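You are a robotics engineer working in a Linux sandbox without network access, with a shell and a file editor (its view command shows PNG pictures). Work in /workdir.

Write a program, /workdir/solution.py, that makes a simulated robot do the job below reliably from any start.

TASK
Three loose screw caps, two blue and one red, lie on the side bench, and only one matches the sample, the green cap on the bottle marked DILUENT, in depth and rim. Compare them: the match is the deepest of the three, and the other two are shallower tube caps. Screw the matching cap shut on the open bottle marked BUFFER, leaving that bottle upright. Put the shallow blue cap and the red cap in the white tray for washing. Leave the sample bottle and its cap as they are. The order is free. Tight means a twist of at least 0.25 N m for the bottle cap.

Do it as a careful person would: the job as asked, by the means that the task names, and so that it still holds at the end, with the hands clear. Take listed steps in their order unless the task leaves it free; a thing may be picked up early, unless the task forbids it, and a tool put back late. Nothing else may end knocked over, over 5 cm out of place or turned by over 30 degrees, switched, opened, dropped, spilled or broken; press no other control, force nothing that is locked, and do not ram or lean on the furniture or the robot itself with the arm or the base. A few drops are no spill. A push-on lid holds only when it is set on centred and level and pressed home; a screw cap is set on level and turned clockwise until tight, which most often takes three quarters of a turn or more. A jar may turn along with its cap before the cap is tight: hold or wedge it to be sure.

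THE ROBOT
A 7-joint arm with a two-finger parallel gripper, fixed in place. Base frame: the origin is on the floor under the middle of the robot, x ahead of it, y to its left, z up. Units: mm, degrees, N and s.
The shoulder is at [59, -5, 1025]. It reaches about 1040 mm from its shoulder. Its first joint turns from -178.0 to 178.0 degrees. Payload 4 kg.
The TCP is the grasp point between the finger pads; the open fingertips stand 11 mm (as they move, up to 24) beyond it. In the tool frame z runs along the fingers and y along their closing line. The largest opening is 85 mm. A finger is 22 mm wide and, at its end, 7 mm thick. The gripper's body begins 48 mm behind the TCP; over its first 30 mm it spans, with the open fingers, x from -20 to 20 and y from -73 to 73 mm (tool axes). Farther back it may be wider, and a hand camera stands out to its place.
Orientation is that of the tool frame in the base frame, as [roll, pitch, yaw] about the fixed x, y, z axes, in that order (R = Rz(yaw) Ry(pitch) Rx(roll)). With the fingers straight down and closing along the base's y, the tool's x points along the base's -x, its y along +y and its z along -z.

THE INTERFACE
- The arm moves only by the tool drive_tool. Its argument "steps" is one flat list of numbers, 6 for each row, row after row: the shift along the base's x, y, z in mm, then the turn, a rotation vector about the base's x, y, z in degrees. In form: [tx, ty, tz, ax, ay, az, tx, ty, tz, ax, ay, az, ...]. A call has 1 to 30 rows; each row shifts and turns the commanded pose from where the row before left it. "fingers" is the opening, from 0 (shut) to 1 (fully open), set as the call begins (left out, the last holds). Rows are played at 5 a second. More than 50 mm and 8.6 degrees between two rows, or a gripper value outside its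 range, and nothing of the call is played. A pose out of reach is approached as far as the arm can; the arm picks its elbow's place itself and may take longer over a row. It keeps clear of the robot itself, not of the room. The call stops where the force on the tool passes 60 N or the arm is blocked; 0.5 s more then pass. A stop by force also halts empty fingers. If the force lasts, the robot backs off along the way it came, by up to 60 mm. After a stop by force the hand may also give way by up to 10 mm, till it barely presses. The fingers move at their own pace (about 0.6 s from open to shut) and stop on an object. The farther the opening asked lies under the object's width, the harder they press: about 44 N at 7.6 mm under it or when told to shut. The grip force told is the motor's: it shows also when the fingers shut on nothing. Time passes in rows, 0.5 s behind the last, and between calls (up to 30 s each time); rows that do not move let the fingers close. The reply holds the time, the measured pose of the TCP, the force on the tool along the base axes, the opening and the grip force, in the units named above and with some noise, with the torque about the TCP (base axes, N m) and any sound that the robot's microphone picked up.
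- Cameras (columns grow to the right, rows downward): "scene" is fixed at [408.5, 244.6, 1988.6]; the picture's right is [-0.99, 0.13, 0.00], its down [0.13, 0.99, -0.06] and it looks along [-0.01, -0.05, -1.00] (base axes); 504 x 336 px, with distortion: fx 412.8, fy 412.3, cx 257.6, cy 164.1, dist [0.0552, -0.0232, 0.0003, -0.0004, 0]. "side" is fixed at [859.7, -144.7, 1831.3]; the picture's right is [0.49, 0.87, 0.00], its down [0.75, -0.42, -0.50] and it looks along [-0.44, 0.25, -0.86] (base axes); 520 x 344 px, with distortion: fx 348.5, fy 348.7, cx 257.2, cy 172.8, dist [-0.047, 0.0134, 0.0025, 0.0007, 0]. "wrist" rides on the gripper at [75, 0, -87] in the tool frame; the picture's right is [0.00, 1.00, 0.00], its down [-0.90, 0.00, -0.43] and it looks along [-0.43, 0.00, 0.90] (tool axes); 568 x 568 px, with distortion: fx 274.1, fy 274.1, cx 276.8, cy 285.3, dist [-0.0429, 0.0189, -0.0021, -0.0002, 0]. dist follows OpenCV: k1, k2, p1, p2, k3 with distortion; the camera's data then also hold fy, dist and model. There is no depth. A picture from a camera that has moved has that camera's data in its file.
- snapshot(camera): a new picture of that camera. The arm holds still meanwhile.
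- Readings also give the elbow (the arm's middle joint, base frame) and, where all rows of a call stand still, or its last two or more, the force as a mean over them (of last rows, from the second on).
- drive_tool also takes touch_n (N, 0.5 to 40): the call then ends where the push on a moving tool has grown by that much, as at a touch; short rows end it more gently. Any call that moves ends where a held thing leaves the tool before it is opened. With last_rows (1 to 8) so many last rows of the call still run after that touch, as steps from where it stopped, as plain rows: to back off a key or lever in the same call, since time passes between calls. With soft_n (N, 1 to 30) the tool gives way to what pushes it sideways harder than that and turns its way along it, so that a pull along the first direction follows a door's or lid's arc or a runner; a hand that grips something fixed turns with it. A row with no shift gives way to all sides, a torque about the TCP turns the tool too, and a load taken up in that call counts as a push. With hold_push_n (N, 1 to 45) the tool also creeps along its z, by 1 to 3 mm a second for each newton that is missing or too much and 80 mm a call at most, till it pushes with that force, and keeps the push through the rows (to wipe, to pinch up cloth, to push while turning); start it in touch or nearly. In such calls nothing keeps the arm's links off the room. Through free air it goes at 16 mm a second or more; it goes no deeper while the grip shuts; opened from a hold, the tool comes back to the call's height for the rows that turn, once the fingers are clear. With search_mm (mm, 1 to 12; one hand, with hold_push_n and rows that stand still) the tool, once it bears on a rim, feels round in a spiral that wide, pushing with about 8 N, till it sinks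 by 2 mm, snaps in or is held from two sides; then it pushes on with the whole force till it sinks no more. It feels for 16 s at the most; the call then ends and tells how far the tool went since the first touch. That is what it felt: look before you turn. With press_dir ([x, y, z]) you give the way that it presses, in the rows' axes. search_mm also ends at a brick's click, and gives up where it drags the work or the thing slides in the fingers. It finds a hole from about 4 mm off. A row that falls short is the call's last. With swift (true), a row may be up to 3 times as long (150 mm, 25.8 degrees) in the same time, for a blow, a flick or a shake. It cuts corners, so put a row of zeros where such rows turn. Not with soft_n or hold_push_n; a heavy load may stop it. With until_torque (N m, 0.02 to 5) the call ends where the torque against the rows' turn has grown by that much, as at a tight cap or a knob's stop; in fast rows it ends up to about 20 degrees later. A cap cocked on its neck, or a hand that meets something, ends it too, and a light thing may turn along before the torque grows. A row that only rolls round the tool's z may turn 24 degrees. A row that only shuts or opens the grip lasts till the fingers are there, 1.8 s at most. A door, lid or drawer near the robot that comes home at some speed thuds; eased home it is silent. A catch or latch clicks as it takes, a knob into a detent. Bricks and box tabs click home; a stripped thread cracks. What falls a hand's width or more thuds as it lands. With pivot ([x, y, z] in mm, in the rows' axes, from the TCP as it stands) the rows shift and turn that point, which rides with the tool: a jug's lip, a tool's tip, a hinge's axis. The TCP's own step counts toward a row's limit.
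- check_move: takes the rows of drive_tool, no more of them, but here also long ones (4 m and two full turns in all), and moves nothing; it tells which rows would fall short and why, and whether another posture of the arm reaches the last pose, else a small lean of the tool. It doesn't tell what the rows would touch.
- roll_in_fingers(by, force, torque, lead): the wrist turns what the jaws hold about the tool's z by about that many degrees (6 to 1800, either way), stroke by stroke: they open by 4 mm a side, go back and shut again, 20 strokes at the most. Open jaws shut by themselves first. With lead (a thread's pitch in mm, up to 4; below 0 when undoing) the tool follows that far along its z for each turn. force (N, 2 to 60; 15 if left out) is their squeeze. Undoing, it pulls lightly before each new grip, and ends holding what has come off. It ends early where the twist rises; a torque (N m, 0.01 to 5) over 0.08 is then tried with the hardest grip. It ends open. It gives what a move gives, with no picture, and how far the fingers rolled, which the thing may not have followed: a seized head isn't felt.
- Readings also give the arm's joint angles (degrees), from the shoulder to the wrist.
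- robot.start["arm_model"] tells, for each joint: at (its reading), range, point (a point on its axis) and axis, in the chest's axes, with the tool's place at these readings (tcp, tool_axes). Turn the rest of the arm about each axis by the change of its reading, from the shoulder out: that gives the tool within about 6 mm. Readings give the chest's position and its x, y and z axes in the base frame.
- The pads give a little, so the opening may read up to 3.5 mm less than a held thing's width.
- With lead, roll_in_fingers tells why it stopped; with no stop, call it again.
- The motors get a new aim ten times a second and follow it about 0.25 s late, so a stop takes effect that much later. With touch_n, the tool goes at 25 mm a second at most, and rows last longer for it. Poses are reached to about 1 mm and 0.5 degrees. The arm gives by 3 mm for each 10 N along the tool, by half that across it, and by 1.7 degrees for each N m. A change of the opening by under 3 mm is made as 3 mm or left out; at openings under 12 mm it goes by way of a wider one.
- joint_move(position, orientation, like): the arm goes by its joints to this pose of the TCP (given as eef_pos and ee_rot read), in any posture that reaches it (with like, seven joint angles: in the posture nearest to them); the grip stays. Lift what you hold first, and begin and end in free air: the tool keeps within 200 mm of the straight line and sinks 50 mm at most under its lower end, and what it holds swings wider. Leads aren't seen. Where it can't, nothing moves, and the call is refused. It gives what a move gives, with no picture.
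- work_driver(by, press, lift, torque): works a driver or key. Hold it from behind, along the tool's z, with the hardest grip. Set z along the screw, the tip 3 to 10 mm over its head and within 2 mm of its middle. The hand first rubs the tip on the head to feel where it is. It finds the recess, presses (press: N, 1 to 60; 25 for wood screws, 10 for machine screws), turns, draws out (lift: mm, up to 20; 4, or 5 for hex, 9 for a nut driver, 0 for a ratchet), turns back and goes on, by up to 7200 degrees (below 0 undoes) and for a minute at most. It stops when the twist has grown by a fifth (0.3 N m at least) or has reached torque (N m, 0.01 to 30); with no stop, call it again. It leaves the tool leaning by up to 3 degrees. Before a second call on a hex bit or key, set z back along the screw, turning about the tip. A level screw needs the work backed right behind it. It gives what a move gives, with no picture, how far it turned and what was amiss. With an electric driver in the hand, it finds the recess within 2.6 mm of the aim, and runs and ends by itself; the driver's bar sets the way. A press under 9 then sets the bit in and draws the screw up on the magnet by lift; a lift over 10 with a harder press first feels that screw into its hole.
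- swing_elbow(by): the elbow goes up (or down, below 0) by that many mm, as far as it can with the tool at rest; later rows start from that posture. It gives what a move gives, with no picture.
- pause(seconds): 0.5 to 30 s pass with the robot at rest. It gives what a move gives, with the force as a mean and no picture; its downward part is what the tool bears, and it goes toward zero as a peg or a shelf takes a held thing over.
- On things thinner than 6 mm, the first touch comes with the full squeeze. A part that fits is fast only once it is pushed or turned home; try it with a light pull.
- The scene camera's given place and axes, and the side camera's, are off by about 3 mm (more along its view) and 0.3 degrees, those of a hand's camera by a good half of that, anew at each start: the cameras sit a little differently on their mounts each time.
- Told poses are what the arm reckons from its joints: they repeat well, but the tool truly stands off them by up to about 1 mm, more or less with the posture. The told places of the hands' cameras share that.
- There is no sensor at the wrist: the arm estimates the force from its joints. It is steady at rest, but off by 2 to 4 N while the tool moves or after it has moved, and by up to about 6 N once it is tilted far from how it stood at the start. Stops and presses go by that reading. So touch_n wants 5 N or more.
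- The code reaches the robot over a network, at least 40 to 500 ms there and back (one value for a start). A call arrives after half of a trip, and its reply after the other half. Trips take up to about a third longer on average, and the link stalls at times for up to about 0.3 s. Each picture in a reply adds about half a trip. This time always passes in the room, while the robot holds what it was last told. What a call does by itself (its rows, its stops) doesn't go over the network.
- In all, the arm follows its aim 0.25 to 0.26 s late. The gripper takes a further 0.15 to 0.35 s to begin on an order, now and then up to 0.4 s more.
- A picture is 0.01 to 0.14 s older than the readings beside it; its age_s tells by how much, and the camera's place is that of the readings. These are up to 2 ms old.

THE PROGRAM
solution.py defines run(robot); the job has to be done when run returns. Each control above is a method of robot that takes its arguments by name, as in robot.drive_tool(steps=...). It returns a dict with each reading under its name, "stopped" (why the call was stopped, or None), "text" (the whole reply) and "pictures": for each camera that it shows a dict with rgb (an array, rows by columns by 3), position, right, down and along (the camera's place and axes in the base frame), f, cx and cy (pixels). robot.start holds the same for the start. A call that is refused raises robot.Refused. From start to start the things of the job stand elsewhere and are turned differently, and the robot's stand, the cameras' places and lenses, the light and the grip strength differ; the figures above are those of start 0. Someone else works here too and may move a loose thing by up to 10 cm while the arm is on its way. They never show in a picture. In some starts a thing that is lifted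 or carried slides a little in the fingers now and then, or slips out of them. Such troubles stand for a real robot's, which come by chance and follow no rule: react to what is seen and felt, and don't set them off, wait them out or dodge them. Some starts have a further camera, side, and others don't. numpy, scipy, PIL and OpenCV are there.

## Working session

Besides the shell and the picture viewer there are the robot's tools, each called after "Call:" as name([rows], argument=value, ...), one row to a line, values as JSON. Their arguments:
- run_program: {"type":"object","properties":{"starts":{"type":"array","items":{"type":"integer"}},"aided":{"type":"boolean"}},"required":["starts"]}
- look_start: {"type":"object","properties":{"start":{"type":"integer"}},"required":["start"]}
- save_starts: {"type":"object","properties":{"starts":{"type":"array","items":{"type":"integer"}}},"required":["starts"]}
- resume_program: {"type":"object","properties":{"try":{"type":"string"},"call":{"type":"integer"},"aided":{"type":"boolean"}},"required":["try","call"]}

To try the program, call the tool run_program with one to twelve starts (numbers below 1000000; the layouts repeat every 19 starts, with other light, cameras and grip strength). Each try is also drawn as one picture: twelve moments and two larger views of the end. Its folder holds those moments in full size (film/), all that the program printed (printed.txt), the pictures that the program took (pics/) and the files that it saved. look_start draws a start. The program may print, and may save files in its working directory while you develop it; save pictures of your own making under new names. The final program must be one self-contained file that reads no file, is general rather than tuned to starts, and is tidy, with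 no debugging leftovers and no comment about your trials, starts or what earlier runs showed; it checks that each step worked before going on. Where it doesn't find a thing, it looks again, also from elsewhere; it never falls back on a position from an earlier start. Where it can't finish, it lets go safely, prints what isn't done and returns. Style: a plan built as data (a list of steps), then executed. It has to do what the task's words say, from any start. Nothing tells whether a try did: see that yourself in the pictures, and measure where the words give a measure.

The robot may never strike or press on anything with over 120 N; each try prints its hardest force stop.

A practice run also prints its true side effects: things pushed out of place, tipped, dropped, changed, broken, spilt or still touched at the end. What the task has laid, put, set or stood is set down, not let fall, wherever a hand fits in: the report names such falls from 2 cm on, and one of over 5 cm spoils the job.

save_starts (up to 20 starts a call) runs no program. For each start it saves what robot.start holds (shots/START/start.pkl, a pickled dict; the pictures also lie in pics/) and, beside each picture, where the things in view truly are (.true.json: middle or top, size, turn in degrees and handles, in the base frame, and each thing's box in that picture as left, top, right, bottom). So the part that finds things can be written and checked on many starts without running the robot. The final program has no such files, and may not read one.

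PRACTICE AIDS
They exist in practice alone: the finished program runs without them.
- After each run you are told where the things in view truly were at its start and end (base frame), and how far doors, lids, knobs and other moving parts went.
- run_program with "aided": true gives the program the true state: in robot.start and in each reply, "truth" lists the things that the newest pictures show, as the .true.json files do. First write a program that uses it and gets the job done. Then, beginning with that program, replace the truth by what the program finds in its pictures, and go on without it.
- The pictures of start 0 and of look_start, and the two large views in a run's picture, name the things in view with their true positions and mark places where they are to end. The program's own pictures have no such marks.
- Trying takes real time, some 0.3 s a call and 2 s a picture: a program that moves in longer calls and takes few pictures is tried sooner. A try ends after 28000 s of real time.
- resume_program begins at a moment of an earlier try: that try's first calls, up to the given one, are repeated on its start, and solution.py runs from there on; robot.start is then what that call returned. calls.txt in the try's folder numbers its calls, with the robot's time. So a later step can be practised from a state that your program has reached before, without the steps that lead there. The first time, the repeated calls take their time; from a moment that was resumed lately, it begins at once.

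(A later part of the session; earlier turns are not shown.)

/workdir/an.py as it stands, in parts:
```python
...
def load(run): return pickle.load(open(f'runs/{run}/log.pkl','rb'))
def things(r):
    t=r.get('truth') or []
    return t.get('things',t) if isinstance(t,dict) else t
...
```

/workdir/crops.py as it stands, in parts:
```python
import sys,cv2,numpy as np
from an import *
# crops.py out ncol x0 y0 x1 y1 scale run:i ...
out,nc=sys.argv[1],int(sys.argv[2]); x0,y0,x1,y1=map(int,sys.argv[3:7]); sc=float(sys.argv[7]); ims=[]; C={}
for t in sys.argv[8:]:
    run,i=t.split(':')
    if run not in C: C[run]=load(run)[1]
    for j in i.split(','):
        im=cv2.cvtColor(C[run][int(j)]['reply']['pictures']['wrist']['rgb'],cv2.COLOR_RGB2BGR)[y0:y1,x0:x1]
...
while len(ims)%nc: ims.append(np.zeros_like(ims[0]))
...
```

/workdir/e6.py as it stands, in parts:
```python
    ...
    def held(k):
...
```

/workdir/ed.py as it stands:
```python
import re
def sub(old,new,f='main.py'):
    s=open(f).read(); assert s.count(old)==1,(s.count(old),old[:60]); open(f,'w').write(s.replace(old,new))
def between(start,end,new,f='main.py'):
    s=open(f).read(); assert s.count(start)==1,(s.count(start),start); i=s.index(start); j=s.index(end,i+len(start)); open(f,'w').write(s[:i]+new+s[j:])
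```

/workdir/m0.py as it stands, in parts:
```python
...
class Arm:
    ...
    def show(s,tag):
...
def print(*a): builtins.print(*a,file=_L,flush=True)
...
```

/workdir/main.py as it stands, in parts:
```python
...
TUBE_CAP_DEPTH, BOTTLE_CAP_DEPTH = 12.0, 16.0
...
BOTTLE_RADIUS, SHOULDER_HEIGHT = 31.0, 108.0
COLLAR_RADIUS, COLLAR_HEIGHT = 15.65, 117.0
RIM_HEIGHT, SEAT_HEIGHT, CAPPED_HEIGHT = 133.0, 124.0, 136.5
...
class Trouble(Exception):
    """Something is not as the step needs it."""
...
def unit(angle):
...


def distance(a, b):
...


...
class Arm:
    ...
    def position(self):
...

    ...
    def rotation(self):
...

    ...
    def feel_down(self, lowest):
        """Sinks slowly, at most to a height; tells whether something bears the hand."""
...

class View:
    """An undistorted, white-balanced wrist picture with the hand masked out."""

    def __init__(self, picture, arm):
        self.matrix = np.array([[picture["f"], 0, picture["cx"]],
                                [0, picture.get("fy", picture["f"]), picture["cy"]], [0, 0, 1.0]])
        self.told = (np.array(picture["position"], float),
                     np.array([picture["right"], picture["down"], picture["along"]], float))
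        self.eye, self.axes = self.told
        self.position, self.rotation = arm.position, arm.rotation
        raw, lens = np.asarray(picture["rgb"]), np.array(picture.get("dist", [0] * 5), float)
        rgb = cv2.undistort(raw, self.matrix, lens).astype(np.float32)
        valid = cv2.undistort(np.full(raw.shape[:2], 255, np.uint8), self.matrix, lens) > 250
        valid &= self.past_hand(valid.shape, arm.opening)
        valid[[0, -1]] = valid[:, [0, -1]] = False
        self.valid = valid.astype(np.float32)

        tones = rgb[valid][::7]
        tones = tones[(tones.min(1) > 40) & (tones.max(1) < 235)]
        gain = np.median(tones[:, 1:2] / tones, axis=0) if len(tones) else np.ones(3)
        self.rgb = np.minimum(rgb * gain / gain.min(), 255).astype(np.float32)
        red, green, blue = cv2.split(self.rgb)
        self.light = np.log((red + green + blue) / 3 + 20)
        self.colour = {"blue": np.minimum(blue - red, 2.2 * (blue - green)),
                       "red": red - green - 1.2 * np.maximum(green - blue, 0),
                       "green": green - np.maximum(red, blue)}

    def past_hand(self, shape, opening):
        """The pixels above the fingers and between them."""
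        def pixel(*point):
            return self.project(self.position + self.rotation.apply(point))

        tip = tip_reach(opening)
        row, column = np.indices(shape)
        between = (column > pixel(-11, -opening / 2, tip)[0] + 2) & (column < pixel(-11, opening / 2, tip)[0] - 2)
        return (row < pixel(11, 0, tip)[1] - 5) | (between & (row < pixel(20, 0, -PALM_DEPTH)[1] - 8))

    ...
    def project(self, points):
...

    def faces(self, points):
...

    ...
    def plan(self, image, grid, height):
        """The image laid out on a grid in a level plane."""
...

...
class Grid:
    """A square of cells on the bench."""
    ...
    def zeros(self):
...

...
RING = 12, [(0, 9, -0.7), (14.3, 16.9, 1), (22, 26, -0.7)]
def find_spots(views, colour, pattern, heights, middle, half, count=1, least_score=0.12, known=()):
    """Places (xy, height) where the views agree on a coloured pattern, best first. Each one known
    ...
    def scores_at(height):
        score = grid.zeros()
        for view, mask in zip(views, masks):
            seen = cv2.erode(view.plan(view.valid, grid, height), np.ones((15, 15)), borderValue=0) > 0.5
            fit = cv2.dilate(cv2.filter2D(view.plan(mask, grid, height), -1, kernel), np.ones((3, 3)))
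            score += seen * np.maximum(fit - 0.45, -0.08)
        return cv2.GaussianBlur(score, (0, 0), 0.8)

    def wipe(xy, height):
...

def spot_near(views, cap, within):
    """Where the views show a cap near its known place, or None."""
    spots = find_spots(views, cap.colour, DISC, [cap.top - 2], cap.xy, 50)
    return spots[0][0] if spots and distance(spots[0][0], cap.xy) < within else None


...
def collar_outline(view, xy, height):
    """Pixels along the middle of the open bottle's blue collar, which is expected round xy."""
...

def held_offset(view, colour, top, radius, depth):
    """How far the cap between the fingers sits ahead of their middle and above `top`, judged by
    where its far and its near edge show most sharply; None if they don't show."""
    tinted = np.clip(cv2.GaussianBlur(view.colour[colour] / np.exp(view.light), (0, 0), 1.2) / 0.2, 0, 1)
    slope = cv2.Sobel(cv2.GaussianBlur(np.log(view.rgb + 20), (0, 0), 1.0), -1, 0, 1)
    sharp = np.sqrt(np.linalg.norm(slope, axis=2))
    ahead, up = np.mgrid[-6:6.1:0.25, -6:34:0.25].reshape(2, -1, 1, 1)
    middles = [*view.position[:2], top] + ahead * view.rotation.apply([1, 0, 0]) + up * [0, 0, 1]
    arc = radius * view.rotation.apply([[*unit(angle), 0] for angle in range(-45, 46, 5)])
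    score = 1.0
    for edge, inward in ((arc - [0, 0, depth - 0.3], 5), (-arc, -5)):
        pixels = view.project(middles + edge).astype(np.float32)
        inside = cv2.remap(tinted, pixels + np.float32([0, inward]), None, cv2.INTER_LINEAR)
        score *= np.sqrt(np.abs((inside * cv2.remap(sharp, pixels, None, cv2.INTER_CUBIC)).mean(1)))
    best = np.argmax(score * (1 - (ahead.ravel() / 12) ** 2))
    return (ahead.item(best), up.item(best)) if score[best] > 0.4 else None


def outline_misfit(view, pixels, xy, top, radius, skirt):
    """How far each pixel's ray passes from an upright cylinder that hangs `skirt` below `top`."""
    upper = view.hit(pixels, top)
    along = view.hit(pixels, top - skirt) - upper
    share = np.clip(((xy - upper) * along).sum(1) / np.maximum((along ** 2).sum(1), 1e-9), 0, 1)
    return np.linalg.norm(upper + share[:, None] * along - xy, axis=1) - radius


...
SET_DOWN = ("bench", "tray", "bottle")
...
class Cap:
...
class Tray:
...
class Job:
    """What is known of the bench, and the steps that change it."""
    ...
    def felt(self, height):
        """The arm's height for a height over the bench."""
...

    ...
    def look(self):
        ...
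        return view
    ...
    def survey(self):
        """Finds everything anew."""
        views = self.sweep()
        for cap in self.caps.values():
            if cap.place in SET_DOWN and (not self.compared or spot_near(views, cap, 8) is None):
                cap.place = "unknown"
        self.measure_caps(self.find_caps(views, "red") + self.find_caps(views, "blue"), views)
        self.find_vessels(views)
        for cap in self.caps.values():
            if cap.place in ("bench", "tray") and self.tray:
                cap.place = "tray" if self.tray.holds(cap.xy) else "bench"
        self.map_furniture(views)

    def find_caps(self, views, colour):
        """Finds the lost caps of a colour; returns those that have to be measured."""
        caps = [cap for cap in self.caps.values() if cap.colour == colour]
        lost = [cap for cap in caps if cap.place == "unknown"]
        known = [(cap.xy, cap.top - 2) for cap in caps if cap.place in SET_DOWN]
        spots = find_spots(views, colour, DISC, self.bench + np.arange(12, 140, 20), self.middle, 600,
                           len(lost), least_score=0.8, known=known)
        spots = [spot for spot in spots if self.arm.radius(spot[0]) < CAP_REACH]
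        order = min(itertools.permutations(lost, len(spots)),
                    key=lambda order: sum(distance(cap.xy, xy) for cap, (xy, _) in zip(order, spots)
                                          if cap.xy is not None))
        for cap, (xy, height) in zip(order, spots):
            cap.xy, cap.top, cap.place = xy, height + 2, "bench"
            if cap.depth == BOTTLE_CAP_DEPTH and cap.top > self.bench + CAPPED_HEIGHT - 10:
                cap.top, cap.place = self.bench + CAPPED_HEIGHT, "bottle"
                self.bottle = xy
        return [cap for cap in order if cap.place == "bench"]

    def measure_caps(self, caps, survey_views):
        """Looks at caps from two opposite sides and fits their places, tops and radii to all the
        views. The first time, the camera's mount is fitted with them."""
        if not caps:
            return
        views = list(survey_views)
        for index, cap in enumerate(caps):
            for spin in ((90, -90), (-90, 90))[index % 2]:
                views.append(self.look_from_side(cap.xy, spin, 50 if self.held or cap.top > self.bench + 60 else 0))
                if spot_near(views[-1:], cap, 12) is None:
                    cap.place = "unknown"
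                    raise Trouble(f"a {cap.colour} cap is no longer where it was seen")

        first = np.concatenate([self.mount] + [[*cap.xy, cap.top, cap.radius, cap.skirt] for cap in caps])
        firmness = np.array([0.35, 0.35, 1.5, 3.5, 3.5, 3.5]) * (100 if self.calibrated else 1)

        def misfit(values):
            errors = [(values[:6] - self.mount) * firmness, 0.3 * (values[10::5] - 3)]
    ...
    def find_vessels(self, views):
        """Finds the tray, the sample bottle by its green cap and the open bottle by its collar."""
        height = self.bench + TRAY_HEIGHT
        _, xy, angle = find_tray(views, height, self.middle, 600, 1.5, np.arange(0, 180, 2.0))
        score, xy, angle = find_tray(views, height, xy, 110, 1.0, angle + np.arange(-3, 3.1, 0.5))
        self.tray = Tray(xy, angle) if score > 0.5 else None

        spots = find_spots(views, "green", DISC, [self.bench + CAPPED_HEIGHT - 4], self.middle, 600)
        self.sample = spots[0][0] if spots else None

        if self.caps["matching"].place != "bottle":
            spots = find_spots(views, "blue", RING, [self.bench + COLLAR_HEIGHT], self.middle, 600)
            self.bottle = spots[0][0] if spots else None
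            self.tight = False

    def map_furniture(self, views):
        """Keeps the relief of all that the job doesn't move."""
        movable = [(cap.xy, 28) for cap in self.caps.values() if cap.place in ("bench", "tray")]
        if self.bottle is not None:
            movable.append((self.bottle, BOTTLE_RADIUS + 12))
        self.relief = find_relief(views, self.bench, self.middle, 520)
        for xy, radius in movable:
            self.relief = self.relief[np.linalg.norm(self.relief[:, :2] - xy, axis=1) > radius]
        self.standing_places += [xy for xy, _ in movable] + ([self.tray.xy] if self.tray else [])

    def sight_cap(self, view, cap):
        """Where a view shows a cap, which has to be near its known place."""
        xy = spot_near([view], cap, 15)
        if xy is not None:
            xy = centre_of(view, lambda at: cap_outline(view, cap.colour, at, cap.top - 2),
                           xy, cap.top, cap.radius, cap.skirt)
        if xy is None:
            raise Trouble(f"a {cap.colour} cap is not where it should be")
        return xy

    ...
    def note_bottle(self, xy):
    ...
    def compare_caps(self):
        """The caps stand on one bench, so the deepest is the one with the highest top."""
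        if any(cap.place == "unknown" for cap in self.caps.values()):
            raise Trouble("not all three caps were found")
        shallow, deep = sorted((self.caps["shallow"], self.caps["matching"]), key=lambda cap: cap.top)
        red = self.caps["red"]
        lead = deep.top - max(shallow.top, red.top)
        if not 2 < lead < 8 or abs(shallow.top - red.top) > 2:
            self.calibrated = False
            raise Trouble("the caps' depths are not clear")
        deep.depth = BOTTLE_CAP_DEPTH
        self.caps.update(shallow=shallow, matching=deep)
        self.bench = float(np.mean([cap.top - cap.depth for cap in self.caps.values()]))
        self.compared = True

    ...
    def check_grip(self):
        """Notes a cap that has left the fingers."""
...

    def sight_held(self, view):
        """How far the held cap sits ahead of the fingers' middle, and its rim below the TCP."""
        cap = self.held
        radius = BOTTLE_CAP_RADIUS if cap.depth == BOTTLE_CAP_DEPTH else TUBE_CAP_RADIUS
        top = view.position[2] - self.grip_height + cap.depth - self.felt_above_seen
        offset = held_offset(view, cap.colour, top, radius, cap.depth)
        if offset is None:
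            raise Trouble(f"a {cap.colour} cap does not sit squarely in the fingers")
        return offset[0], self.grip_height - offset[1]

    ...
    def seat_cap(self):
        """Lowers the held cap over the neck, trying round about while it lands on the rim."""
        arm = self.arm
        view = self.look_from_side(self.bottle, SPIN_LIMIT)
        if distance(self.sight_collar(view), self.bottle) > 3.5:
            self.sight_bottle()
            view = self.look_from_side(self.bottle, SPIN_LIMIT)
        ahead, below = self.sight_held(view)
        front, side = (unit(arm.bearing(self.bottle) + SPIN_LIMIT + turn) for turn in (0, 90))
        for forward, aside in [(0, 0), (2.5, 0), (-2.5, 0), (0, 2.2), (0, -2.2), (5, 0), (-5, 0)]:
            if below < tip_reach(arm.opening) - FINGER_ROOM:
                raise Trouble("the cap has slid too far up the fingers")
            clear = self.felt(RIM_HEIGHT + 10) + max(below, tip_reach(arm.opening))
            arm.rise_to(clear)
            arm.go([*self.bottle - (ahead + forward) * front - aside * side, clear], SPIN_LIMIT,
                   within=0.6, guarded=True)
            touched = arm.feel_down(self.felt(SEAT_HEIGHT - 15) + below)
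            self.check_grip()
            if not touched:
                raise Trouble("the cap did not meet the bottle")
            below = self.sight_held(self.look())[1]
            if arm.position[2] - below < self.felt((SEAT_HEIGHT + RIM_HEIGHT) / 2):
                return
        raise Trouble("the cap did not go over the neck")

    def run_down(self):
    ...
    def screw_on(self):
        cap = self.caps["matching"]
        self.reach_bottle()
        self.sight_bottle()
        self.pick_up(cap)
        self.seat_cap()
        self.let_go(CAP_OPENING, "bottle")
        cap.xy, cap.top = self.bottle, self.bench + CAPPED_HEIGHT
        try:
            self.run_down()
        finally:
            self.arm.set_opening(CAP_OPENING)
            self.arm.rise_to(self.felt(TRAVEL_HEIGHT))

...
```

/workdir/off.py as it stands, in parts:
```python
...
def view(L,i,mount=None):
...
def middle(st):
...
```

```bash
cd /workdir && cat > audit.py <<'E'
from off import *
import sys,glob
def bc(e):
    T=things(e['reply']); b=[t for t in T if t['name']=='buffer bottle']; C=[t for t in T if t['name']=='bottle cap']
    if not b or not C: return None
    b=b[0]; c=min(C,key=lambda t:np.linalg.norm(np.array(t['centre'])-b['centre']))
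    return (b,c) if m.distance(b['centre'],c['centre'])<12 else None
for run in sorted(sum((glob.glob(f'runs/{p}*') for p in sys.argv[1:]),[])):
    run=run[5:]; st,L=load(run); s=run+' '
    seat=[i for i,e in enumerate(L) if e['name']=='snapshot' and e['stack'][-2]=='seat_cap']
    for i in seat:
        k=L[i]['know']; v=view(L,i,k['mount']); o=m.held_offset(v,'blue',v.position[2]-k['grip']+16-k['felt'],17,16); p=bc(L[i])
        if o: s+=f"seat h{v.position[2]-k['grip']+o[1]-k['bench']-k['felt']:.1f} slid{o[1]:.1f} "
        if p: s+=f"(true {p[1]['centre'][2]-908:.0f} be{m.distance(k['bottle'],p[0]['centre']):.1f}) "
    rel=[(i,bc(e)) for i,e in enumerate(L) if e['name']=='snapshot' and seat and i>=seat[-1] and bc(e)]
    if rel:
        b0,c0=rel[0][1]; last=None
        for i,(b,c) in rel:
            r=((c0['yaw']-b0['yaw'])-(c['yaw']-b['yaw'])+20)%360-20; y=(b0['yaw']-b['yaw']+20)%360-20
            if last is None or abs(r-last[0])>1 or abs(y-last[1])>3: s+=f'[{r:.0f},b{y:.0f}]'; last=(r,y)
    for k,g in itertools.groupby(L,key=lambda e:'twist' in e['stack']):
        if k:
            g=list(g); M=np.array([e['reply']['moment'][2] for e in g]); F=np.array([e['reply']['ft_force'][2] for e in g])
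            s+=f" M{M[2:].mean():.2f}"+(f" F{F.mean():.0f}({F.min():.0f}-{F.max():.0f}) z{g[-1]['reply']['eef_pos'][2]-g[-1]['know']['bench']-g[-1]['know']['felt']:.1f}" if F.mean()>20 else '')
    c=[e['know']['caps'] for e in L if e['stack'][0]=='attempt' and 'put_in_tray' in e['stack']]
    if c: c=c[0]; s+=f" lead{c['matching'][1]-max(c['red'][1],c['shallow'][1]):.1f} d{c['red'][1]-c['shallow'][1]:.1f}"
    s+=' snd'+str([(i,e['reply'].get('sound') or e['reply'].get('sounds')) for i,e in enumerate(L) if e['reply'].get('sound') or e['reply'].get('sounds')])
    print(s)
E
python audit.py 027; python an.py 027_start32; echo; python - <<'E'
from an import *
st,L=load('027_start32')
prev={}
for i,e in enumerate(L):
    if e['name']=='snapshot' and 100<i<135:
        print(i,e['stack'][-3:],[(t['name'],t['centre']) for t in things(e['reply']) if t['name'] in('bottle cap','buffer bottle')],e['know']['caps']['matching'][0])
print(L[100]['reply'].keys())
E
```

```text
027_start32 seat h122.7 slid3.0 (true 124 be1.2) [0,b0][244,b33][261,b86] M0.01 M0.29 F51(48-52) z87.3 lead3.1 d1.3 snd[]
027_start34 seat h124.3 slid0.8 (true 124 be1.4) [0,b0][244,b34][263,b85] M0.02 M0.47 F51(50-53) z87.5 lead3.3 d0.5 snd[]
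027_start35 seat h122.3 slid-1.0 (true 124 be1.9) [0,b0][245,b31][262,b84] M-0.03 M0.33 F51(50-54) z87.6 lead3.2 d0.8 snd[]
027_start40 seat h129.0 slid5.2 (true 123 be1.3) seat h125.0 slid1.2 (true 124 be2.1) [0,b0][240,b37][262,b86] M0.15 M0.44 F51(48-53) z87.5 lead3.0 d0.6 snd[]
027_start42 seat h124.5 slid1.2 (true 124 be0.8) [0,b0][245,b32][262,b86] M-0.05 M0.32 F51(48-52) z87.5 lead3.3 d0.5 snd[]
027_start45 seat h125.1 slid1.2 (true 124 be1.4) [0,b0][244,b33][262,b85] M0.05 M0.32 F51(49-53) z87.4 lead2.8 d0.7 snd[]
recover 0 52; put_in_tray 53 100; screw_on 101 107; recover 108 150; screw_on 151 189; tighten 190 229; recover 230 270; 
102 ['sight_bottle', 'look_from_side', 'look'] [('buffer bottle', [476.0, 393.0, 966.0]), ('bottle cap', [481.0, 184.0, 908.0])] [480.0, 183.8]
104 ['sight_bottle', 'look_from_side', 'look'] [('buffer bottle', [476.0, 393.0, 966.0]), ('bottle cap', [481.0, 184.0, 908.0]), ('bottle cap', [891.0, 200.0, 1028.0])] [480.0, 183.8]
107 ['screw_on', 'pick_up', 'look'] [('buffer bottle', [476.0, 393.0, 966.0]), ('bottle cap', [481.0, 184.0, 908.0]), ('bottle cap', [891.0, 200.0, 1028.0])] [480.0, 183.8]
110 ['survey', 'sweep', 'look'] [('buffer bottle', [476.0, 393.0, 966.0])] [480.0, 183.8]
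113 ['survey', 'sweep', 'look'] [('buffer bottle', [476.0, 393.0, 966.0])] [480.0, 183.8]
115 ['survey', 'sweep', 'look'] [('buffer bottle', [476.0, 393.0, 966.0])] [480.0, 183.8]
117 ['survey', 'sweep', 'look'] [('buffer bottle', [476.0, 393.0, 966.0]), ('bottle cap', [481.0, 184.0, 908.0])] [480.0, 183.8]
119 ['survey', 'sweep', 'look'] [('buffer bottle', [476.0, 393.0, 966.0]), ('bottle cap', [481.0, 184.0, 908.0])] [480.0, 183.8]
121 ['survey', 'sweep', 'look'] [('buffer bottle', [476.0, 393.0, 966.0]), ('bottle cap', [481.0, 184.0, 908.0]), ('bottle cap', [891.0, 200.0, 1028.0])] [480.0, 183.8]
123 ['survey', 'sweep', 'look'] [('buffer bottle', [476.0, 393.0, 966.0]), ('bottle cap', [481.0, 184.0, 908.0])] [480.0, 183.8]
125 ['survey', 'sweep', 'look'] [('buffer bottle', [476.0, 393.0, 966.0]), ('bottle cap', [481.0, 184.0, 908.0]), ('bottle cap', [891.0, 200.0, 1028.0])] [480.0, 183.8]
127 ['survey', 'sweep', 'look'] [('buffer bottle', [476.0, 393.0, 966.0]), ('bottle cap', [481.0, 184.0, 908.0])] [480.0, 183.8]
129 ['survey', 'sweep', 'look'] [('buffer bottle', [476.0, 393.0, 966.0]), ('bottle cap', [481.0, 184.0, 908.0])] [480.0, 183.8]
131 ['survey', 'sweep', 'look'] [('buffer bottle', [476.0, 393.0, 966.0]), ('bottle cap', [481.0, 184.0, 908.0])] [480.0, 183.8]
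133 ['survey', 'sweep', 'look'] [('buffer bottle', [476.0, 393.0, 966.0]), ('bottle cap', [481.0, 184.0, 908.0])] [480.0, 183.8]
dict_keys(['stopped', 'text', 'taken', 'truth', 'pictures'])
```

```bash
cd /workdir && python - <<'E'
from an import *
st,L=load('027_start40')
print([i for i,e in enumerate(L) if e['name']=='snapshot' and e['stack'][-2]=='seat_cap'])
print(L[130]['reply'].get('text')); print(list(L[131]['reply'].keys()))
import re,glob
for run in sorted(glob.glob('runs/02[57]_*')):
    L=load(run[5:])[1]
    for i,e in enumerate(L):
        t=e['reply'].get('text','')
        for ln in t.split('\n'):
            if re.search('sound|heard|thud|click|crack',ln,re.I): print(run,i,ln[:150])
E
I=$(python - <<'E'
from an import *
for r in ['027_start40','027_start35']:
    st,L=load(r); print(r+':'+','.join(str(i) for i,e in enumerate(L) if e['name']=='snapshot' and e['stack'][-2]=='seat_cap'))
E
); python crops.py v/a.png 4 150 210 410 450 1.2 027_start32:107 $I
```

```text
[125, 133]
time_s: 265.6
eef_pos: [408.6, 140.9, 1065.9]
ee_rot: [180.0, -0.1, 161.8]
ft_force: [-0.3, 1.5, -1.0]
moment: [-0.23, -0.04, 0.11]
grip_width: 34.3
gripper_force: 26.6
joint angles: [8.0, 10.2, -16.6, 92.0, 2.8, 78.3, 136.9]
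elbow: [133.2, 4.8, 1438.9]
joints allow a turn about the tool's z of: [320.0, -40.0]
chest position: [-0.1, -0.0, 1024.8]
chest axes: [[1.0, 0.0, 0.0], [0.0, 1.0, 0.0], [0.0, 0.0, 1.0]]
['stopped', 'text', 'time_s', 'eef_pos', 'ee_rot', 'ft_force', 'moment', 'grip_width', 'gripper_force', 'joint angles', 'elbow', "joints allow a turn about the tool's z of", 'chest position', 'chest axes', 'stopped in row 21', 'truth', 'pictures']
runs/025_start32 353 heard: thud
runs/025_start32 354 heard: thud
runs/025_start34 348 heard: thud
```

View /workdir/v/a.png

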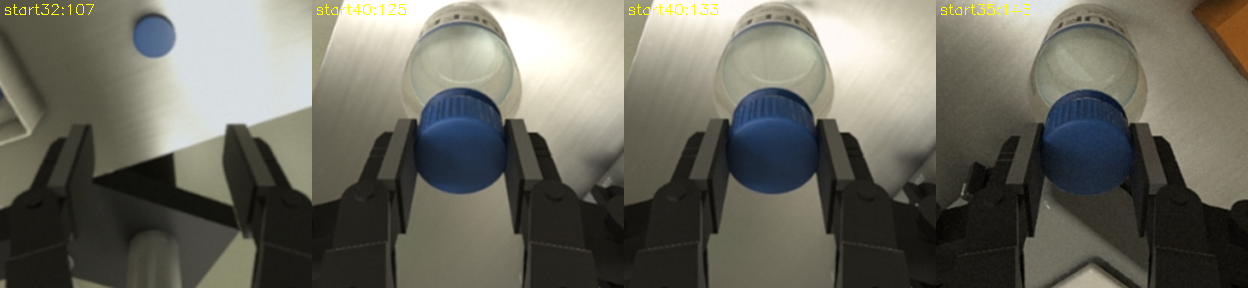

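```bash
cd /workdir && cat > t20.py <<'E'
from off import *
st,L=load('027_start32'); i=107
k=L[i]['know']; v=view(L,i,k['mount']); c=k['caps']['matching']
cap=m.Cap('blue',np.array(c[0]),c[1],c[2],c[3]); print(c)
xy=m.spot_near([v],cap,15); print(xy)
p=v.project([*cap.xy,cap.top]).astype(int); print(v.rgb[p[1],p[0]-24:p[0]+25:6].round()); print(v.colour['blue'][p[1],p[0]-24:p[0]+25:3].round())
print(L[i]['reply']['pictures']['wrist']['rgb'][p[1],p[0]-24:p[0]+25:6])
E
python t20.py
```

```text
([480.0, 183.8], np.float64(914.9828260619377), np.float64(17.402953176464678), np.float64(2.6876177162609074), 'bench')
None
[[128. 129. 132.]
 [103. 110. 136.]
 [ 71.  98. 158.]
 [ 76. 102. 162.]
 [ 84. 109. 167.]
 [ 90. 114. 170.]
 [ 99. 121. 178.]
 [167. 179. 227.]
 [216. 227. 255.]]
[ 4.  4. 33. 84. 87. 87. 86. 85. 83. 83. 80. 80. 79. 71. 60. 39. 39.]
[[128 127 110]
 [103 108 113]
 [ 71  96 132]
 [ 76 100 135]
 [ 84 107 139]
 [ 90 112 142]
 [ 99 119 148]
 [167 176 189]
 [216 223 225]]
```

```bash
cd /workdir && cat > t21.py <<'E'
from off import *
import sys,glob
def variants(v):
    r,g,b=cv2.split(v.rgb); A=np.minimum(b-r,2.2*(b-g))
    th=lambda x:x-np.maximum(cv2.blur(cv2.morphologyEx(cv2.blur(x,(3,3)),cv2.MORPH_OPEN,np.ones((61,61))),(9,9)),0)
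    B=np.minimum(b-1.08*r,2.2*(b-g)); C=np.minimum(b-1.15*r,2.2*(b-g))
    return dict(A=A,B=B,C=C,D=th(A),E=th(B))
def score(v,col,xy,h):
    grid=m.Grid(xy,50,2.5); thr,bands=m.DISC; size=13; radii=np.hypot(*np.mgrid[-size:size+1,-size:size+1])*2.5
    k=sum(w*((radii>=a)&(radii<=b))/((radii>=a)&(radii<=b)).sum() for a,b,w in bands).astype(np.float32)
    return cv2.filter2D(v.plan(np.clip((col-thr)/thr,0,1),grid,h),-1,k)[18:23,18:23].max()
S={};R={};P={}
for run in sorted(glob.glob('runs/02[3-7]_*')):
    run=run[5:]; st,L=load(run); n=0
    for i,e in enumerate(L):
        if e['name']!='snapshot' or i>330: continue
        T=things(e['reply']); v=view(L,i); var=variants(v)
        for t in T:
            c=np.array(t['centre'])
            isblue=t['name']=='bottle cap' and c[2]<915
            if isblue and v.faces(c[None]):
                px=v.project(c).astype(int)
                if not(25<px[0]<540 and 25<px[1]<275): continue
                for k,col in var.items(): S.setdefault(k,[]).append(score(v,col,c[:2],914))
            if t['name']=='buffer bottle' and e['stack'][-2]=='look_from_side' and m.distance(c,v.position)<60 and e['know']['caps']['matching'][4]!='bottle':
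                for k,col in var.items():
                    v.colour['blue']=col; R.setdefault(k,[]).append(len(m.collar_outline(v,c[:2],1017)))
for k in S: print(k,len(S[k]),np.percentile(S[k],[0,1,3,10,50]).round(2),'collar',len(R[k]),np.percentile(R[k],[0,5,50]))
E
time python t21.py
```

```text
A 255 [-0.49 -0.32  0.21  0.89  1.  ] collar 71 [32. 35. 60.]
B 255 [0.23 0.66 1.   1.   1.  ] collar 71 [51.  53.5 60. ]
C 255 [0.2 1.  1.  1.  1. ] collar 71 [58. 60. 60.]
D 255 [0.26 0.84 0.98 0.99 1.  ] collar 71 [32. 35. 60.]
E 255 [0.23 0.99 1.   1.   1.  ] collar 71 [51.  53.5 60. ]
real	0m48.341s
user	0m49.418s
sys	0m5.511s
```

```bash
cd /workdir && cp main.py main_v2.py && cat > p5.py <<'E'
from ed import *
between('''        self.colour = {"blue"''','''    def past_hand''','''        self.colour = {"blue": np.minimum(blue - GLARE_TINT * red, 2.2 * (blue - green)),
                       "red": red - GLARE_TINT * green - 1.2 * np.maximum(green - blue, 0),
                       "green": green - GLARE_TINT * np.maximum(red, blue)}

''')
sub('''class View:
''','''GLARE_TINT = 1.15           # up to this ratio between its channels, a pixel counts as grey


class View:
''')
between('''def held_offset(''','''def outline_misfit''','''def held_offset(view, colour, top, radius, depth, known_ahead=None):
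    """How far the cap between the fingers sits ahead of their middle and above `top`, judged by
    where its edges show most sharply; None if they don't show. With known_ahead, the far edge,
    which merges with the collar once the cap is on the bottle, is left out."""
    tinted = np.clip(cv2.GaussianBlur(view.colour[colour] / np.exp(view.light), (0, 0), 1.2) / 0.15, 0, 1)
    slope = cv2.Sobel(cv2.GaussianBlur(np.log(view.rgb + 20), (0, 0), 1.0), -1, 0, 1)
    sharp = np.sqrt(np.linalg.norm(slope, axis=2))
    arc = radius * view.rotation.apply([[*unit(angle), 0] for angle in range(-45, 46, 5)])
    edges, aheads = [(-arc, -5), (arc - [0, 0, depth - 0.3], 5)], np.arange(-6, 6.1, 0.25)
    if known_ahead is not None:
        edges, aheads = edges[:1], [known_ahead]
    ahead, up = np.reshape(np.meshgrid(aheads, np.arange(-6, 34, 0.25)), (2, -1, 1, 1))
    middles = [*view.position[:2], top] + ahead * view.rotation.apply([1, 0, 0]) + up * [0, 0, 1]
    score = 1.0
    for edge, inward in edges:
        pixels = view.project(middles + edge).astype(np.float32)
        inside = cv2.remap(tinted, pixels + np.float32([0, inward]), None, cv2.INTER_LINEAR)
        score *= np.abs((inside * cv2.remap(sharp, pixels, None, cv2.INTER_CUBIC)).mean(1)) ** (1 / len(edges))
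    best = np.argmax(score * (1 - (ahead.ravel() / 12) ** 2))
    return (ahead.item(best), up.item(best)) if score[best] > 0.4 else None


''')
sub('def sight_held(self, view):','def sight_held(self, view, known_ahead=None):')
sub('top, radius, cap.depth)\n        if offset','top, radius, cap.depth, known_ahead)\n        if offset')
sub('self.sight_held(self.look())[1]','self.sight_held(self.look(), ahead)[1]')
E
python p5.py && cat > t22.py <<'E'
import sys,glob,importlib
import off
from off import *
m=importlib.import_module(sys.argv[1]); off.m=m
class R: pass
for run in sorted(sum((glob.glob(f'runs/{p}*') for p in sys.argv[2:]),[])):
    run=run[5:]; st,L=load(run); r=R(); r.start=st; job=m.Job(r)
    I=[]
    for i,e in enumerate(L):
        if 'put_in_tray' in e['stack']: break
        if e['name']=='snapshot': I.append(i)
    sw=[i for i in I if 'measure_caps' not in L[i]['stack']]; me=[view(L,i,np.zeros(6)) for i in I if i not in sw]
    V=[view(L,i,np.zeros(6)) for i in sw]
    job.sweep=lambda:V
    job.look_from_side=lambda xy,spin,aside: min((v for v in me if not hasattr(v,'used')),key=lambda v:m.distance(v.position,xy))
    f=job.look_from_side
    def g(*a):
        v=f(*a); v.used=1; return v
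    job.look_from_side=g; job.map_furniture=lambda v:None
    job.survey(); job.compare_caps(); c=job.caps
    T={}
    for i in I:
        for t in things(L[i]['reply']): T[(t['name'],tuple(t['centre']))]=t
    err=lambda xy,n:min(m.distance(xy,k[1]) for k in T if k[0]==n) if xy is not None else -1
    print(run,f"lead {c['matching'].top-c['shallow'].top:.1f} red {c['red'].top-c['shallow'].top:.1f} bench {job.bench:.1f} r",[round(float(x.radius),1) for x in c.values()],'err',np.round([err(c['matching'].xy,'bottle cap'),err(job.bottle,'buffer bottle'),err(job.sample,'diluent bottle'),err(job.tray.xy,'reagent reservoir')],1))
E
(python t22.py main_v2 025 027 > /tmp/a.txt & python t22.py main 025 027 > /tmp/b.txt; wait); cat /tmp/a.txt; echo; cat /tmp/b.txt
sed -i "s/o=m.held_offset(v,'blue',v.position\[2\]-k\['grip'\]+16-k\['felt'\],17,16)/j=max(j for j in range(i) if L[j]['name']=='snapshot' and L[j]['stack'][-2]=='look_from_side'); w=view(L,j,k['mount']); a=m.held_offset(w,'blue',w.position[2]-k['grip']+16-k['felt'],17,16); s+=f'a{a[0]:.1f} s{a[1]:.1f} '; o=m.held_offset(v,'blue',v.position[2]-k['grip']+16-k['felt'],17,16,a[0])/" audit.py; python audit.py 027 | cut -c1-120
```

```text
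025_start29 lead 4.5 red 0.4 bench 900.7 r [18.0, 18.2, 17.2] err [0.7 1.1 1.6 2. ]
025_start31 lead 3.6 red 0.4 bench 902.0 r [18.0, 18.2, 17.3] err [1.6 1.6 3.2 1.7]
025_start32 lead 3.7 red 1.2 bench 899.4 r [18.0, 18.5, 17.6] err [1.  1.  4.9 1.5]
025_start34 lead 3.3 red 0.4 bench 901.5 r [18.1, 18.2, 17.4] err [0.4 1.  0.6 1.3]
025_start37 lead 4.1 red 0.4 bench 899.6 r [18.0, 18.2, 17.3] err [0.6 1.4 3.5 2. ]
025_start6 lead 4.1 red 0.8 bench 902.4 r [18.0, 18.2, 17.3] err [1.8 0.9 2.9 1.5]
027_start32 lead 4.3 red 1.3 bench 899.2 r [18.0, 18.5, 17.4] err [1.  1.  6.2 1.5]
027_start34 lead 3.8 red 0.5 bench 900.9 r [18.0, 18.2, 17.3] err [0.5 1.  0.6 1.8]
027_start35 lead 4.0 red 0.8 bench 901.3 r [18.0, 18.3, 17.3] err [0.9 0.5 4.8 1.9]
027_start40 lead 3.6 red 0.6 bench 900.2 r [18.0, 18.2, 17.3] err [0.5 1.1 1.5 0.8]
027_start42 lead 3.8 red 0.5 bench 901.1 r [18.0, 18.3, 17.4] err [1.2 1.4 1.1 1.3]
027_start45 lead 3.6 red 0.7 bench 902.9 r [18.0, 18.3, 17.4] err [0.1 0.7 2.5 0.8]

025_start29 lead 3.9 red 0.4 bench 900.7 r [18.0, 18.2, 17.3] err [0.7 1.1 1.9 2. ]
025_start31 lead 3.4 red 0.3 bench 902.0 r [18.0, 18.2, 17.3] err [1.6 1.6 1.5 1.7]
025_start32 lead 3.1 red 0.4 bench 899.1 r [17.9, 18.2, 17.5] err [0.9 1.5 4.9 1.5]
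025_start34 lead 3.3 red 0.4 bench 901.4 r [18.1, 18.3, 17.5] err [0.4 1.  2.9 1.3]
025_start37 lead 4.0 red 0.3 bench 899.3 r [18.1, 18.2, 17.3] err [0.5 1.4 1.6 2.2]
025_start6 lead 4.0 red 0.8 bench 902.0 r [18.1, 18.3, 17.4] err [1.8 0.9 2.9 1. ]
027_start32 lead 3.5 red 0.5 bench 898.7 r [17.9, 18.2, 17.5] err [1.  1.5 4.9 1.5]
027_start34 lead 3.8 red 0.5 bench 900.7 r [18.1, 18.3, 17.4] err [0.4 1.  2.9 1.3]
027_start35 lead 3.8 red 0.6 bench 901.1 r [18.0, 18.3, 17.3] err [0.9 0.5 4.8 1.9]
027_start40 lead 3.6 red 0.5 bench 900.1 r [18.0, 18.2, 17.3] err [0.5 1.1 1.8 0.8]
027_start42 lead 3.7 red 0.3 bench 900.9 r [18.1, 18.2, 17.3] err [1.2 1.4 3.6 1.3]
027_start45 lead 3.6 red 0.6 bench 902.7 r [18.0, 18.3, 17.4] err [0.1 0.7 2.5 0.8]
027_start32 a0.5 s3.0 seat h123.0 slid3.2 (true 124 be1.2) [0,b0][244,b33][261,b86] M0.01 M0.29 F51(48-52) z87.3 lead3.1
027_start34 a-0.8 s0.8 seat h123.8 slid0.2 (true 124 be1.4) [0,b0][244,b34][263,b85] M0.02 M0.47 F51(50-53) z87.5 lead3.
027_start35 a1.2 s0.0 seat h122.6 slid-0.8 (true 124 be1.9) [0,b0][245,b31][262,b84] M-0.03 M0.33 F51(50-54) z87.6 lead3
027_start40 a-0.5 s-0.5 seat h123.2 slid-0.5 (true 123 be1.3) a-0.5 s-0.5 seat h123.5 slid-0.2 (true 124 be2.1) [0,b0][2
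027_start42 a1.5 s-0.5 seat h123.2 slid0.0 (true 124 be0.8) [0,b0][245,b32][262,b86] M-0.05 M0.32 F51(48-52) z87.5 lead3
027_start45 a1.5 s-1.2 seat h123.8 slid0.0 (true 124 be1.4) [0,b0][244,b33][262,b85] M0.05 M0.32 F51(49-53) z87.4 lead2.
```

```bash
cd /workdir && cat > p6.py <<'E'
from ed import *
sub('''            touched = arm.feel_down(self.felt(SEAT_HEIGHT - 15) + below)
            self.check_grip()
            if not touched:
                raise Trouble("the cap did not meet the bottle")
            below = self.sight_held(self.look(), ahead)[1]
            if arm.position[2] - below < self.felt((SEAT_HEIGHT + RIM_HEIGHT) / 2):
                return
''','''            touched = arm.feel_down(self.felt(SEAT_HEIGHT - 15) + below)
            self.check_grip()
            below = self.sight_held(self.look(), ahead)[1]
            over_seat = arm.position[2] - below - self.felt(SEAT_HEIGHT)
            if not touched or over_seat < -6:
                raise Trouble("the cap did not meet the bottle's neck")
            if over_seat < (RIM_HEIGHT - SEAT_HEIGHT) / 2:
                return
''')
sub('''        red = self.caps["red"]
        lead = deep.top - max(shallow.top, red.top)
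        if not 2 < lead < 8 or abs(shallow.top - red.top) > 2:
''','''        if not all(1.8 < deep.top - other.top < 8 for other in (shallow, self.caps["red"])):
''')
E
python p6.py && cat > inj.py <<'E'

# ---- injected wrong beliefs, to exercise the recovery
_done=set()
def _once(name,fn):
    orig=getattr(Job,name)
    def f(self,*a):
        key=(name,str(a) if name=='put_in_tray' else '')
        if key not in _done: _done.add(key); fn(self,*a)
        return orig(self,*a)
    setattr(Job,name,f)
def _a(self,n):
    if n=='red': self.caps['red'].xy=self.caps['red'].xy+[-40,10]
    else: self.tray=Tray(self.tray.xy+[25,-20],self.tray.angle+10)
def _b(self): self.bottle=self.bottle+[-20,-25]
def _c(self): self.note_bottle(self.bottle+[30,-25])
_once('put_in_tray',_a); _once('seat_cap',_b); _once('tighten',_c)
E
cat main.py inj.py spy.py > solution.py
```

```text
(no output)
```

Call:
run_program(starts=[41,43], aided=true)

```text
start 41: the program ran to its end; ended at 861 s after 604 calls; force stops 0; side effects: none; picture: runs/028_start41/film.png
truly, at the start (base frame, mm): buffer bottle middle [331.0, 236.0, 966.0], turned 114.0 degrees; tall tube cap middle [594.0, 43.0, 906.0], turned -135.0 degrees; reagent reservoir middle [298.0, 445.0, 921.0], turned -41.0 degrees; tall tube cap middle [594.0, 156.0, 906.0], turned -135.0 degrees; diluent bottle middle [533.0, 108.0, 966.0], turned -5.0 degrees; bottle cap middle [533.0, 108.0, 1028.0], turned -5.0 degrees; stirrer plate heat dial middle [550.0, 289.0, 950.0], turned to 270.0 degrees (shut 270.0, open 0.0); bottle cap middle [481.0, 184.0, 908.0], turned -135.0 degrees; tall tube middle [428.0, 477.0, 959.0], turned -135.0 degrees; stirrer plate stir dial middle [614.0, 225.0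, 950.0], turned to 0.0 degrees (shut 0.0, open 180.0); tall tube stand middle [389.0, 516.0, 925.0], turned -135.0 degrees; tall tube middle [350.0, 555.0, 959.0], turned -135.0 degrees; stirrer plate middle [682.0, 357.0, 950.0], turned -45.0 degrees; sponge middle [155.0, 509.0, 916.0]; conical flask middle [537.0, 580.0, 972.0], turned -45.0 degrees
truly, at the end (base frame, mm): buffer bottle middle [330.0, 236.0, 966.0], turned 29.0 degrees; tall tube cap middle [316.0, 429.0, 910.0], turned 7.0 degrees; reagent reservoir middle [298.0, 445.0, 921.0], turned -41.0 degrees; tall tube cap middle [281.0, 460.0, 910.0], turned -73.0 degrees; diluent bottle middle [533.0, 108.0, 966.0], turned -5.0 degrees; bottle cap middle [533.0, 108.0, 1028.0], turned -5.0 degrees; stirrer plate stir dial middle [614.0, 225.0, 950.0], turned to 0.0 degrees (shut 0.0, open 180.0)
truly, parts that move: stirrer plate heat dial turns from 270 (shut) to 0 (open) degrees: 270 at the start, 270 to 270 on the way, 270 at the end; stirrer plate stir dial turns from 0 (shut) to 180 (open) degrees: 0 at the start, 0 to 0 on the way, 0 at the end; bench cleaner bottle trigger turns from 0 (shut) to 20 (open) degrees: -0 at the start, -0 to -0 on the way, -0 at the end; lab balance tare button slides from 0 (shut) to 2 (open) mm: -0 at the start, -0 to -0 on the way, -0 at the end
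Trying to put the red cap in the tray: a red cap is not where it should be.
Trying to put the shallow blue cap in the tray: the tray is not where it was.
Trying to screw the matching cap on the bottle: the open bottle is not where it should be.
The cap took a twist of about 0.29 N m.
Trying to screw the matching cap on the bottle: the bottle was not found.
Trying to screw the matching cap on the bottle: the bottle was not found.
Trying to screw the matching cap on the bottle: the bottle was not found.
Trying to screw the matching cap on the bottle: the bottle was not found.
Not done: screw the matching cap on the bottle; tighten the cap.

start 43: the program ran to its end; ended at 807 s after 406 calls; force stops 0; side effects: none; picture: runs/028_start43/film.png
truly, at the start (base frame, mm): buffer bottle middle [558.0, 301.0, 966.0], turned 18.0 degrees; tall tube cap middle [700.0, 78.0, 906.0], turned -135.0 degrees; reagent reservoir middle [437.0, 414.0, 921.0], turned -170.0 degrees; tall tube cap middle [700.0, 191.0, 906.0], turned -135.0 degrees; diluent bottle middle [858.0, 86.0, 966.0], turned -104.0 degrees; bottle cap middle [587.0, 219.0, 908.0], turned -135.0 degrees
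truly, at the end (base frame, mm): buffer bottle middle [559.0, 297.0, 966.0], turned -66.0 degrees; tall tube cap middle [414.0, 410.0, 910.0], turned -144.0 degrees; reagent reservoir middle [437.0, 415.0, 921.0], turned -170.0 degrees; tall tube cap middle [462.0, 418.0, 910.0], turned -172.0 degrees; diluent bottle middle [858.0, 86.0, 966.0], turned -104.0 degrees
truly, parts that move: stirrer plate stir dial turns from 0 (shut) to 180 (open) degrees: 0 at the start, 0 to 0 on the way, 0 at the end; stirrer plate heat dial turns from 270 (shut) to 0 (open) degrees: 270 at the start, 270 to 270 on the way, 270 at the end; bench cleaner bottle trigger turns from 0 (shut) to 20 (open) degrees: -0 at the start, -0 to -0 on the way, -0 at the end; lab balance tare button slides from 0 (shut) to 2 (open) mm: -0 at the start, -0 to -0 on the way, -0 at the end
Trying to put the red cap in the tray: a red cap is not where it should be.
Trying to put the shallow blue cap in the tray: the tray is not where it was.
Trying to screw the matching cap on the bottle: the open bottle is not where it should be.
The cap took a twist of about 0.34 N m.
Done.
```

```bash
cd /workdir && cat > t23.py <<'E'
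from off import *
st,L=load('028_start41')
t=max(i for i,e in enumerate(L) if 'tighten' in e['stack'])
I=[i for i,e in enumerate(L) if i>t and e['name']=='snapshot' and e['stack'][-2]=='sweep'][:20]
V=[view(L,i) for i in I]; k=L[t]['know']; c=k['caps']['matching']; print(c)
prev=None
for i in range(t,len(L)):
    s=str(L[i]['know']['caps']['matching'])
    if s!=prev: print(i,s)
    prev=s
print(m.find_spots(V,'blue',m.DISC,[c[1]-2],np.array(c[0]),50,least_score=-9))
ims=[]
for i,v in zip(I,V):
    p=np.array([*c[0],c[1]-2])
    if not v.faces(p[None]): continue
    cc,r=v.project(p).astype(int)
    if 0<=cc<568 and 0<=r<568 and v.valid[r,cc]:
        im=cv2.copyMakeBorder(cv2.cvtColor((v.rgb*(0.5+0.5*v.valid[...,None])).astype(np.uint8),cv2.COLOR_RGB2BGR),80,80,80,80,0)
        ims.append(im[r:r+160,cc:cc+160]); print(i,cc,r)
cv2.imwrite('v/a.png',np.hstack(ims))
E
python t23.py
```

```text
([329.4, 236.0], 1035.534088492734, np.float64(17.36890546923099), np.float64(1.3365271244635752), 'bottle')
349 ([329.4, 236.0], 1035.534088492734, np.float64(17.36890546923099), np.float64(1.3365271244635752), 'bottle')
391 ([332.0, 230.3], np.float64(1013.0340884927341), np.float64(17.36890546923099), np.float64(1.3365271244635752), 'bench')
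395 ([330.1, 236.3], np.float64(1029.5253235997682), np.float64(17.82847632518282), np.float64(-2.966341869421874), 'bench')
[(array([336.9, 241. ]), 1033.534088492734)]
364 144 147
366 22 214
368 171 256
```

View /workdir/v/a.png

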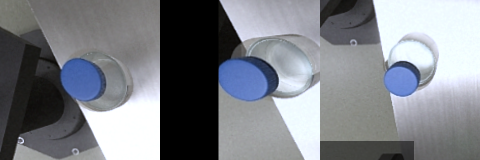

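```bash
cd /workdir && cat > p7.py <<'E'
from ed import *
sub('''        return cv2.GaussianBlur(score, (0, 0), 0.8)
''','''        return 0.85 * cv2.GaussianBlur(score, (0, 0), 0.8) + 0.15 * cv2.GaussianBlur(score, (0, 0), 3)
''')
sub('''def spot_near(views, cap, within):''','''def spot_near(views, cap):''')
sub('distance(spots[0][0], cap.xy) < within else','distance(spots[0][0], cap.xy) < 15 else')
sub('spot_near(views[-1:], cap, 12)','spot_near(views[-1:], cap)')
sub('spot_near([view], cap, 15)','spot_near([view], cap)')
sub('''            if cap.place in SET_DOWN and (not self.compared or spot_near(views, cap, 8) is None):
                cap.place = "unknown"
''','''            if cap.place in SET_DOWN:
                xy = spot_near(views, cap) if self.compared else None
                cap.xy, cap.place = (cap.xy, "unknown") if xy is None else (xy, cap.place)
''')
sub('''            if cap.depth == BOTTLE_CAP_DEPTH and cap.top > self.bench + CAPPED_HEIGHT - 10:
                cap.top, cap.place = self.bench + CAPPED_HEIGHT, "bottle"
                self.bottle = xy
        return [cap for cap in order if cap.place == "bench"]
''','''        return order
''')
sub('"""Finds the lost caps of a colour; returns those that have to be measured."""','"""Places the lost caps of a colour roughly; returns those that were found."""')
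between('''        if self.caps["matching"].place != "bottle":
            spots = find_spots(views, "blue", RING''','''    def map_furniture''','''        cap = self.caps["matching"]
        if cap.place != "bottle":
            spots = find_spots(views, "blue", RING, [self.bench + COLLAR_HEIGHT], self.middle, 600)
            self.bottle = spots[0][0] if spots else None
            if not spots and cap.place == "bench" and cap.top > self.bench + SHOULDER_HEIGHT:
                cap.top, cap.place = self.bench + CAPPED_HEIGHT, "bottle"
        if cap.place == "bottle":
            self.bottle = cap.xy
        else:
            self.tight = False

''')
sub('''"""Finds the tray, the sample bottle by its green cap and the open bottle by its collar."""''',
'''"""Finds the tray, the sample bottle by its green cap and the other by its collar or its cap."""''')
E
python p7.py && python t23.py | grep array; cat > t24.py <<'E'
from off import *
import sys,glob
for run in sorted(sum((glob.glob(f'runs/{p}*') for p in sys.argv[1:]),[])):
    run=run[5:]; st,L=load(run)
    I=[i for i,e in enumerate(L) if e['name']=='snapshot' and e['stack'][-2]=='sweep']
    s=run
    for J in (I[:20],I[-20:]):
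        V=[view(L,i) for i in J]; k=L[J[-1]+1 if J[-1]+1<len(L) else -1]['know']; T={}
        for i in J:
            for t in things(L[i]['reply']): T[t['name']]=t['centre']
        b=np.array(T['buffer bottle'][:2])
        def best(pat,h,mid,half):
            lo,hi=-0.5,9
            r=m.find_spots(V,'blue',pat,[h],mid,half,least_score=-9)[0][0]
            for thr in (3,2,1.5,1,.7,.5,.35,.25,.12,.06,0):
                if m.find_spots(V,'blue',pat,[h],r,50,least_score=thr): return r,thr
            return r,-1
        r,q=best(m.RING,k['bench']+117,middle(st),600); s+=f' | ring {q} d{m.distance(r,b):.0f}'
        if J[0]>30: r,q=best(m.DISC,k['bench']+134.5,b,50); s+=f' disc {q} d{m.distance(r,b):.1f}'
    print(s)
E
python t24.py 027 028 025_start6 025_start29 025_start31 025_start37
```

```text
[(array([336.9, 241. ]), 1033.534088492734)]
025_start29 | ring 1.5 d1 | ring 0 d1053 disc 3 d2.5
025_start31 | ring 1 d2 | ring 0 d846 disc 2 d2.5
025_start37 | ring 2 d1 | ring 0 d987 disc 2 d2.5
025_start6 | ring 1.5 d4 | ring 0 d1066 disc 2 d3.5
027_start32 | ring 1.5 d1 | ring 0 d1032 disc 2 d2.5
027_start34 | ring 2 d1 | ring 0 d1077 disc 3 d5.0
027_start35 | ring 2 d1 | ring 0 d1083 disc 3 d7.9
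027_start40 | ring 1 d1 | ring 0 d891 disc 1.5 d0.0
027_start42 | ring 2 d1 | ring 0 d976 disc 3 d7.9
027_start45 | ring 2 d1 | ring 0 d1095 disc 3 d3.5
028_start41 | ring 1 d2 | ring 0 d874 disc 1.5 d7.1
028_start43 | ring 3 d1 | ring 0 d916 disc 3 d3.5
```

```bash
cd /workdir && sed -i "s/_once('put_in_tray',_a); _once('seat_cap',_b); _once('tighten',_c)/_once('palm_stroke',_c)/" inj.py && cat >> inj.py <<'E'
_sh=Job.sight_held; _n=[]
def _sight(self,view,known=None):
    a,b=_sh(self,view,known)
    if self.held.depth==16 and known is None: a+=4.5
    if known is not None: b=_sh(self,view,known-4.5)[1]; print('peck',self.arm.position,self.arm.position[2]-b-self.felt(0))
    return a,b
Job.sight_held=_sight
E
cat main.py inj.py spy.py > solution.py
```

```text
(no output)
```

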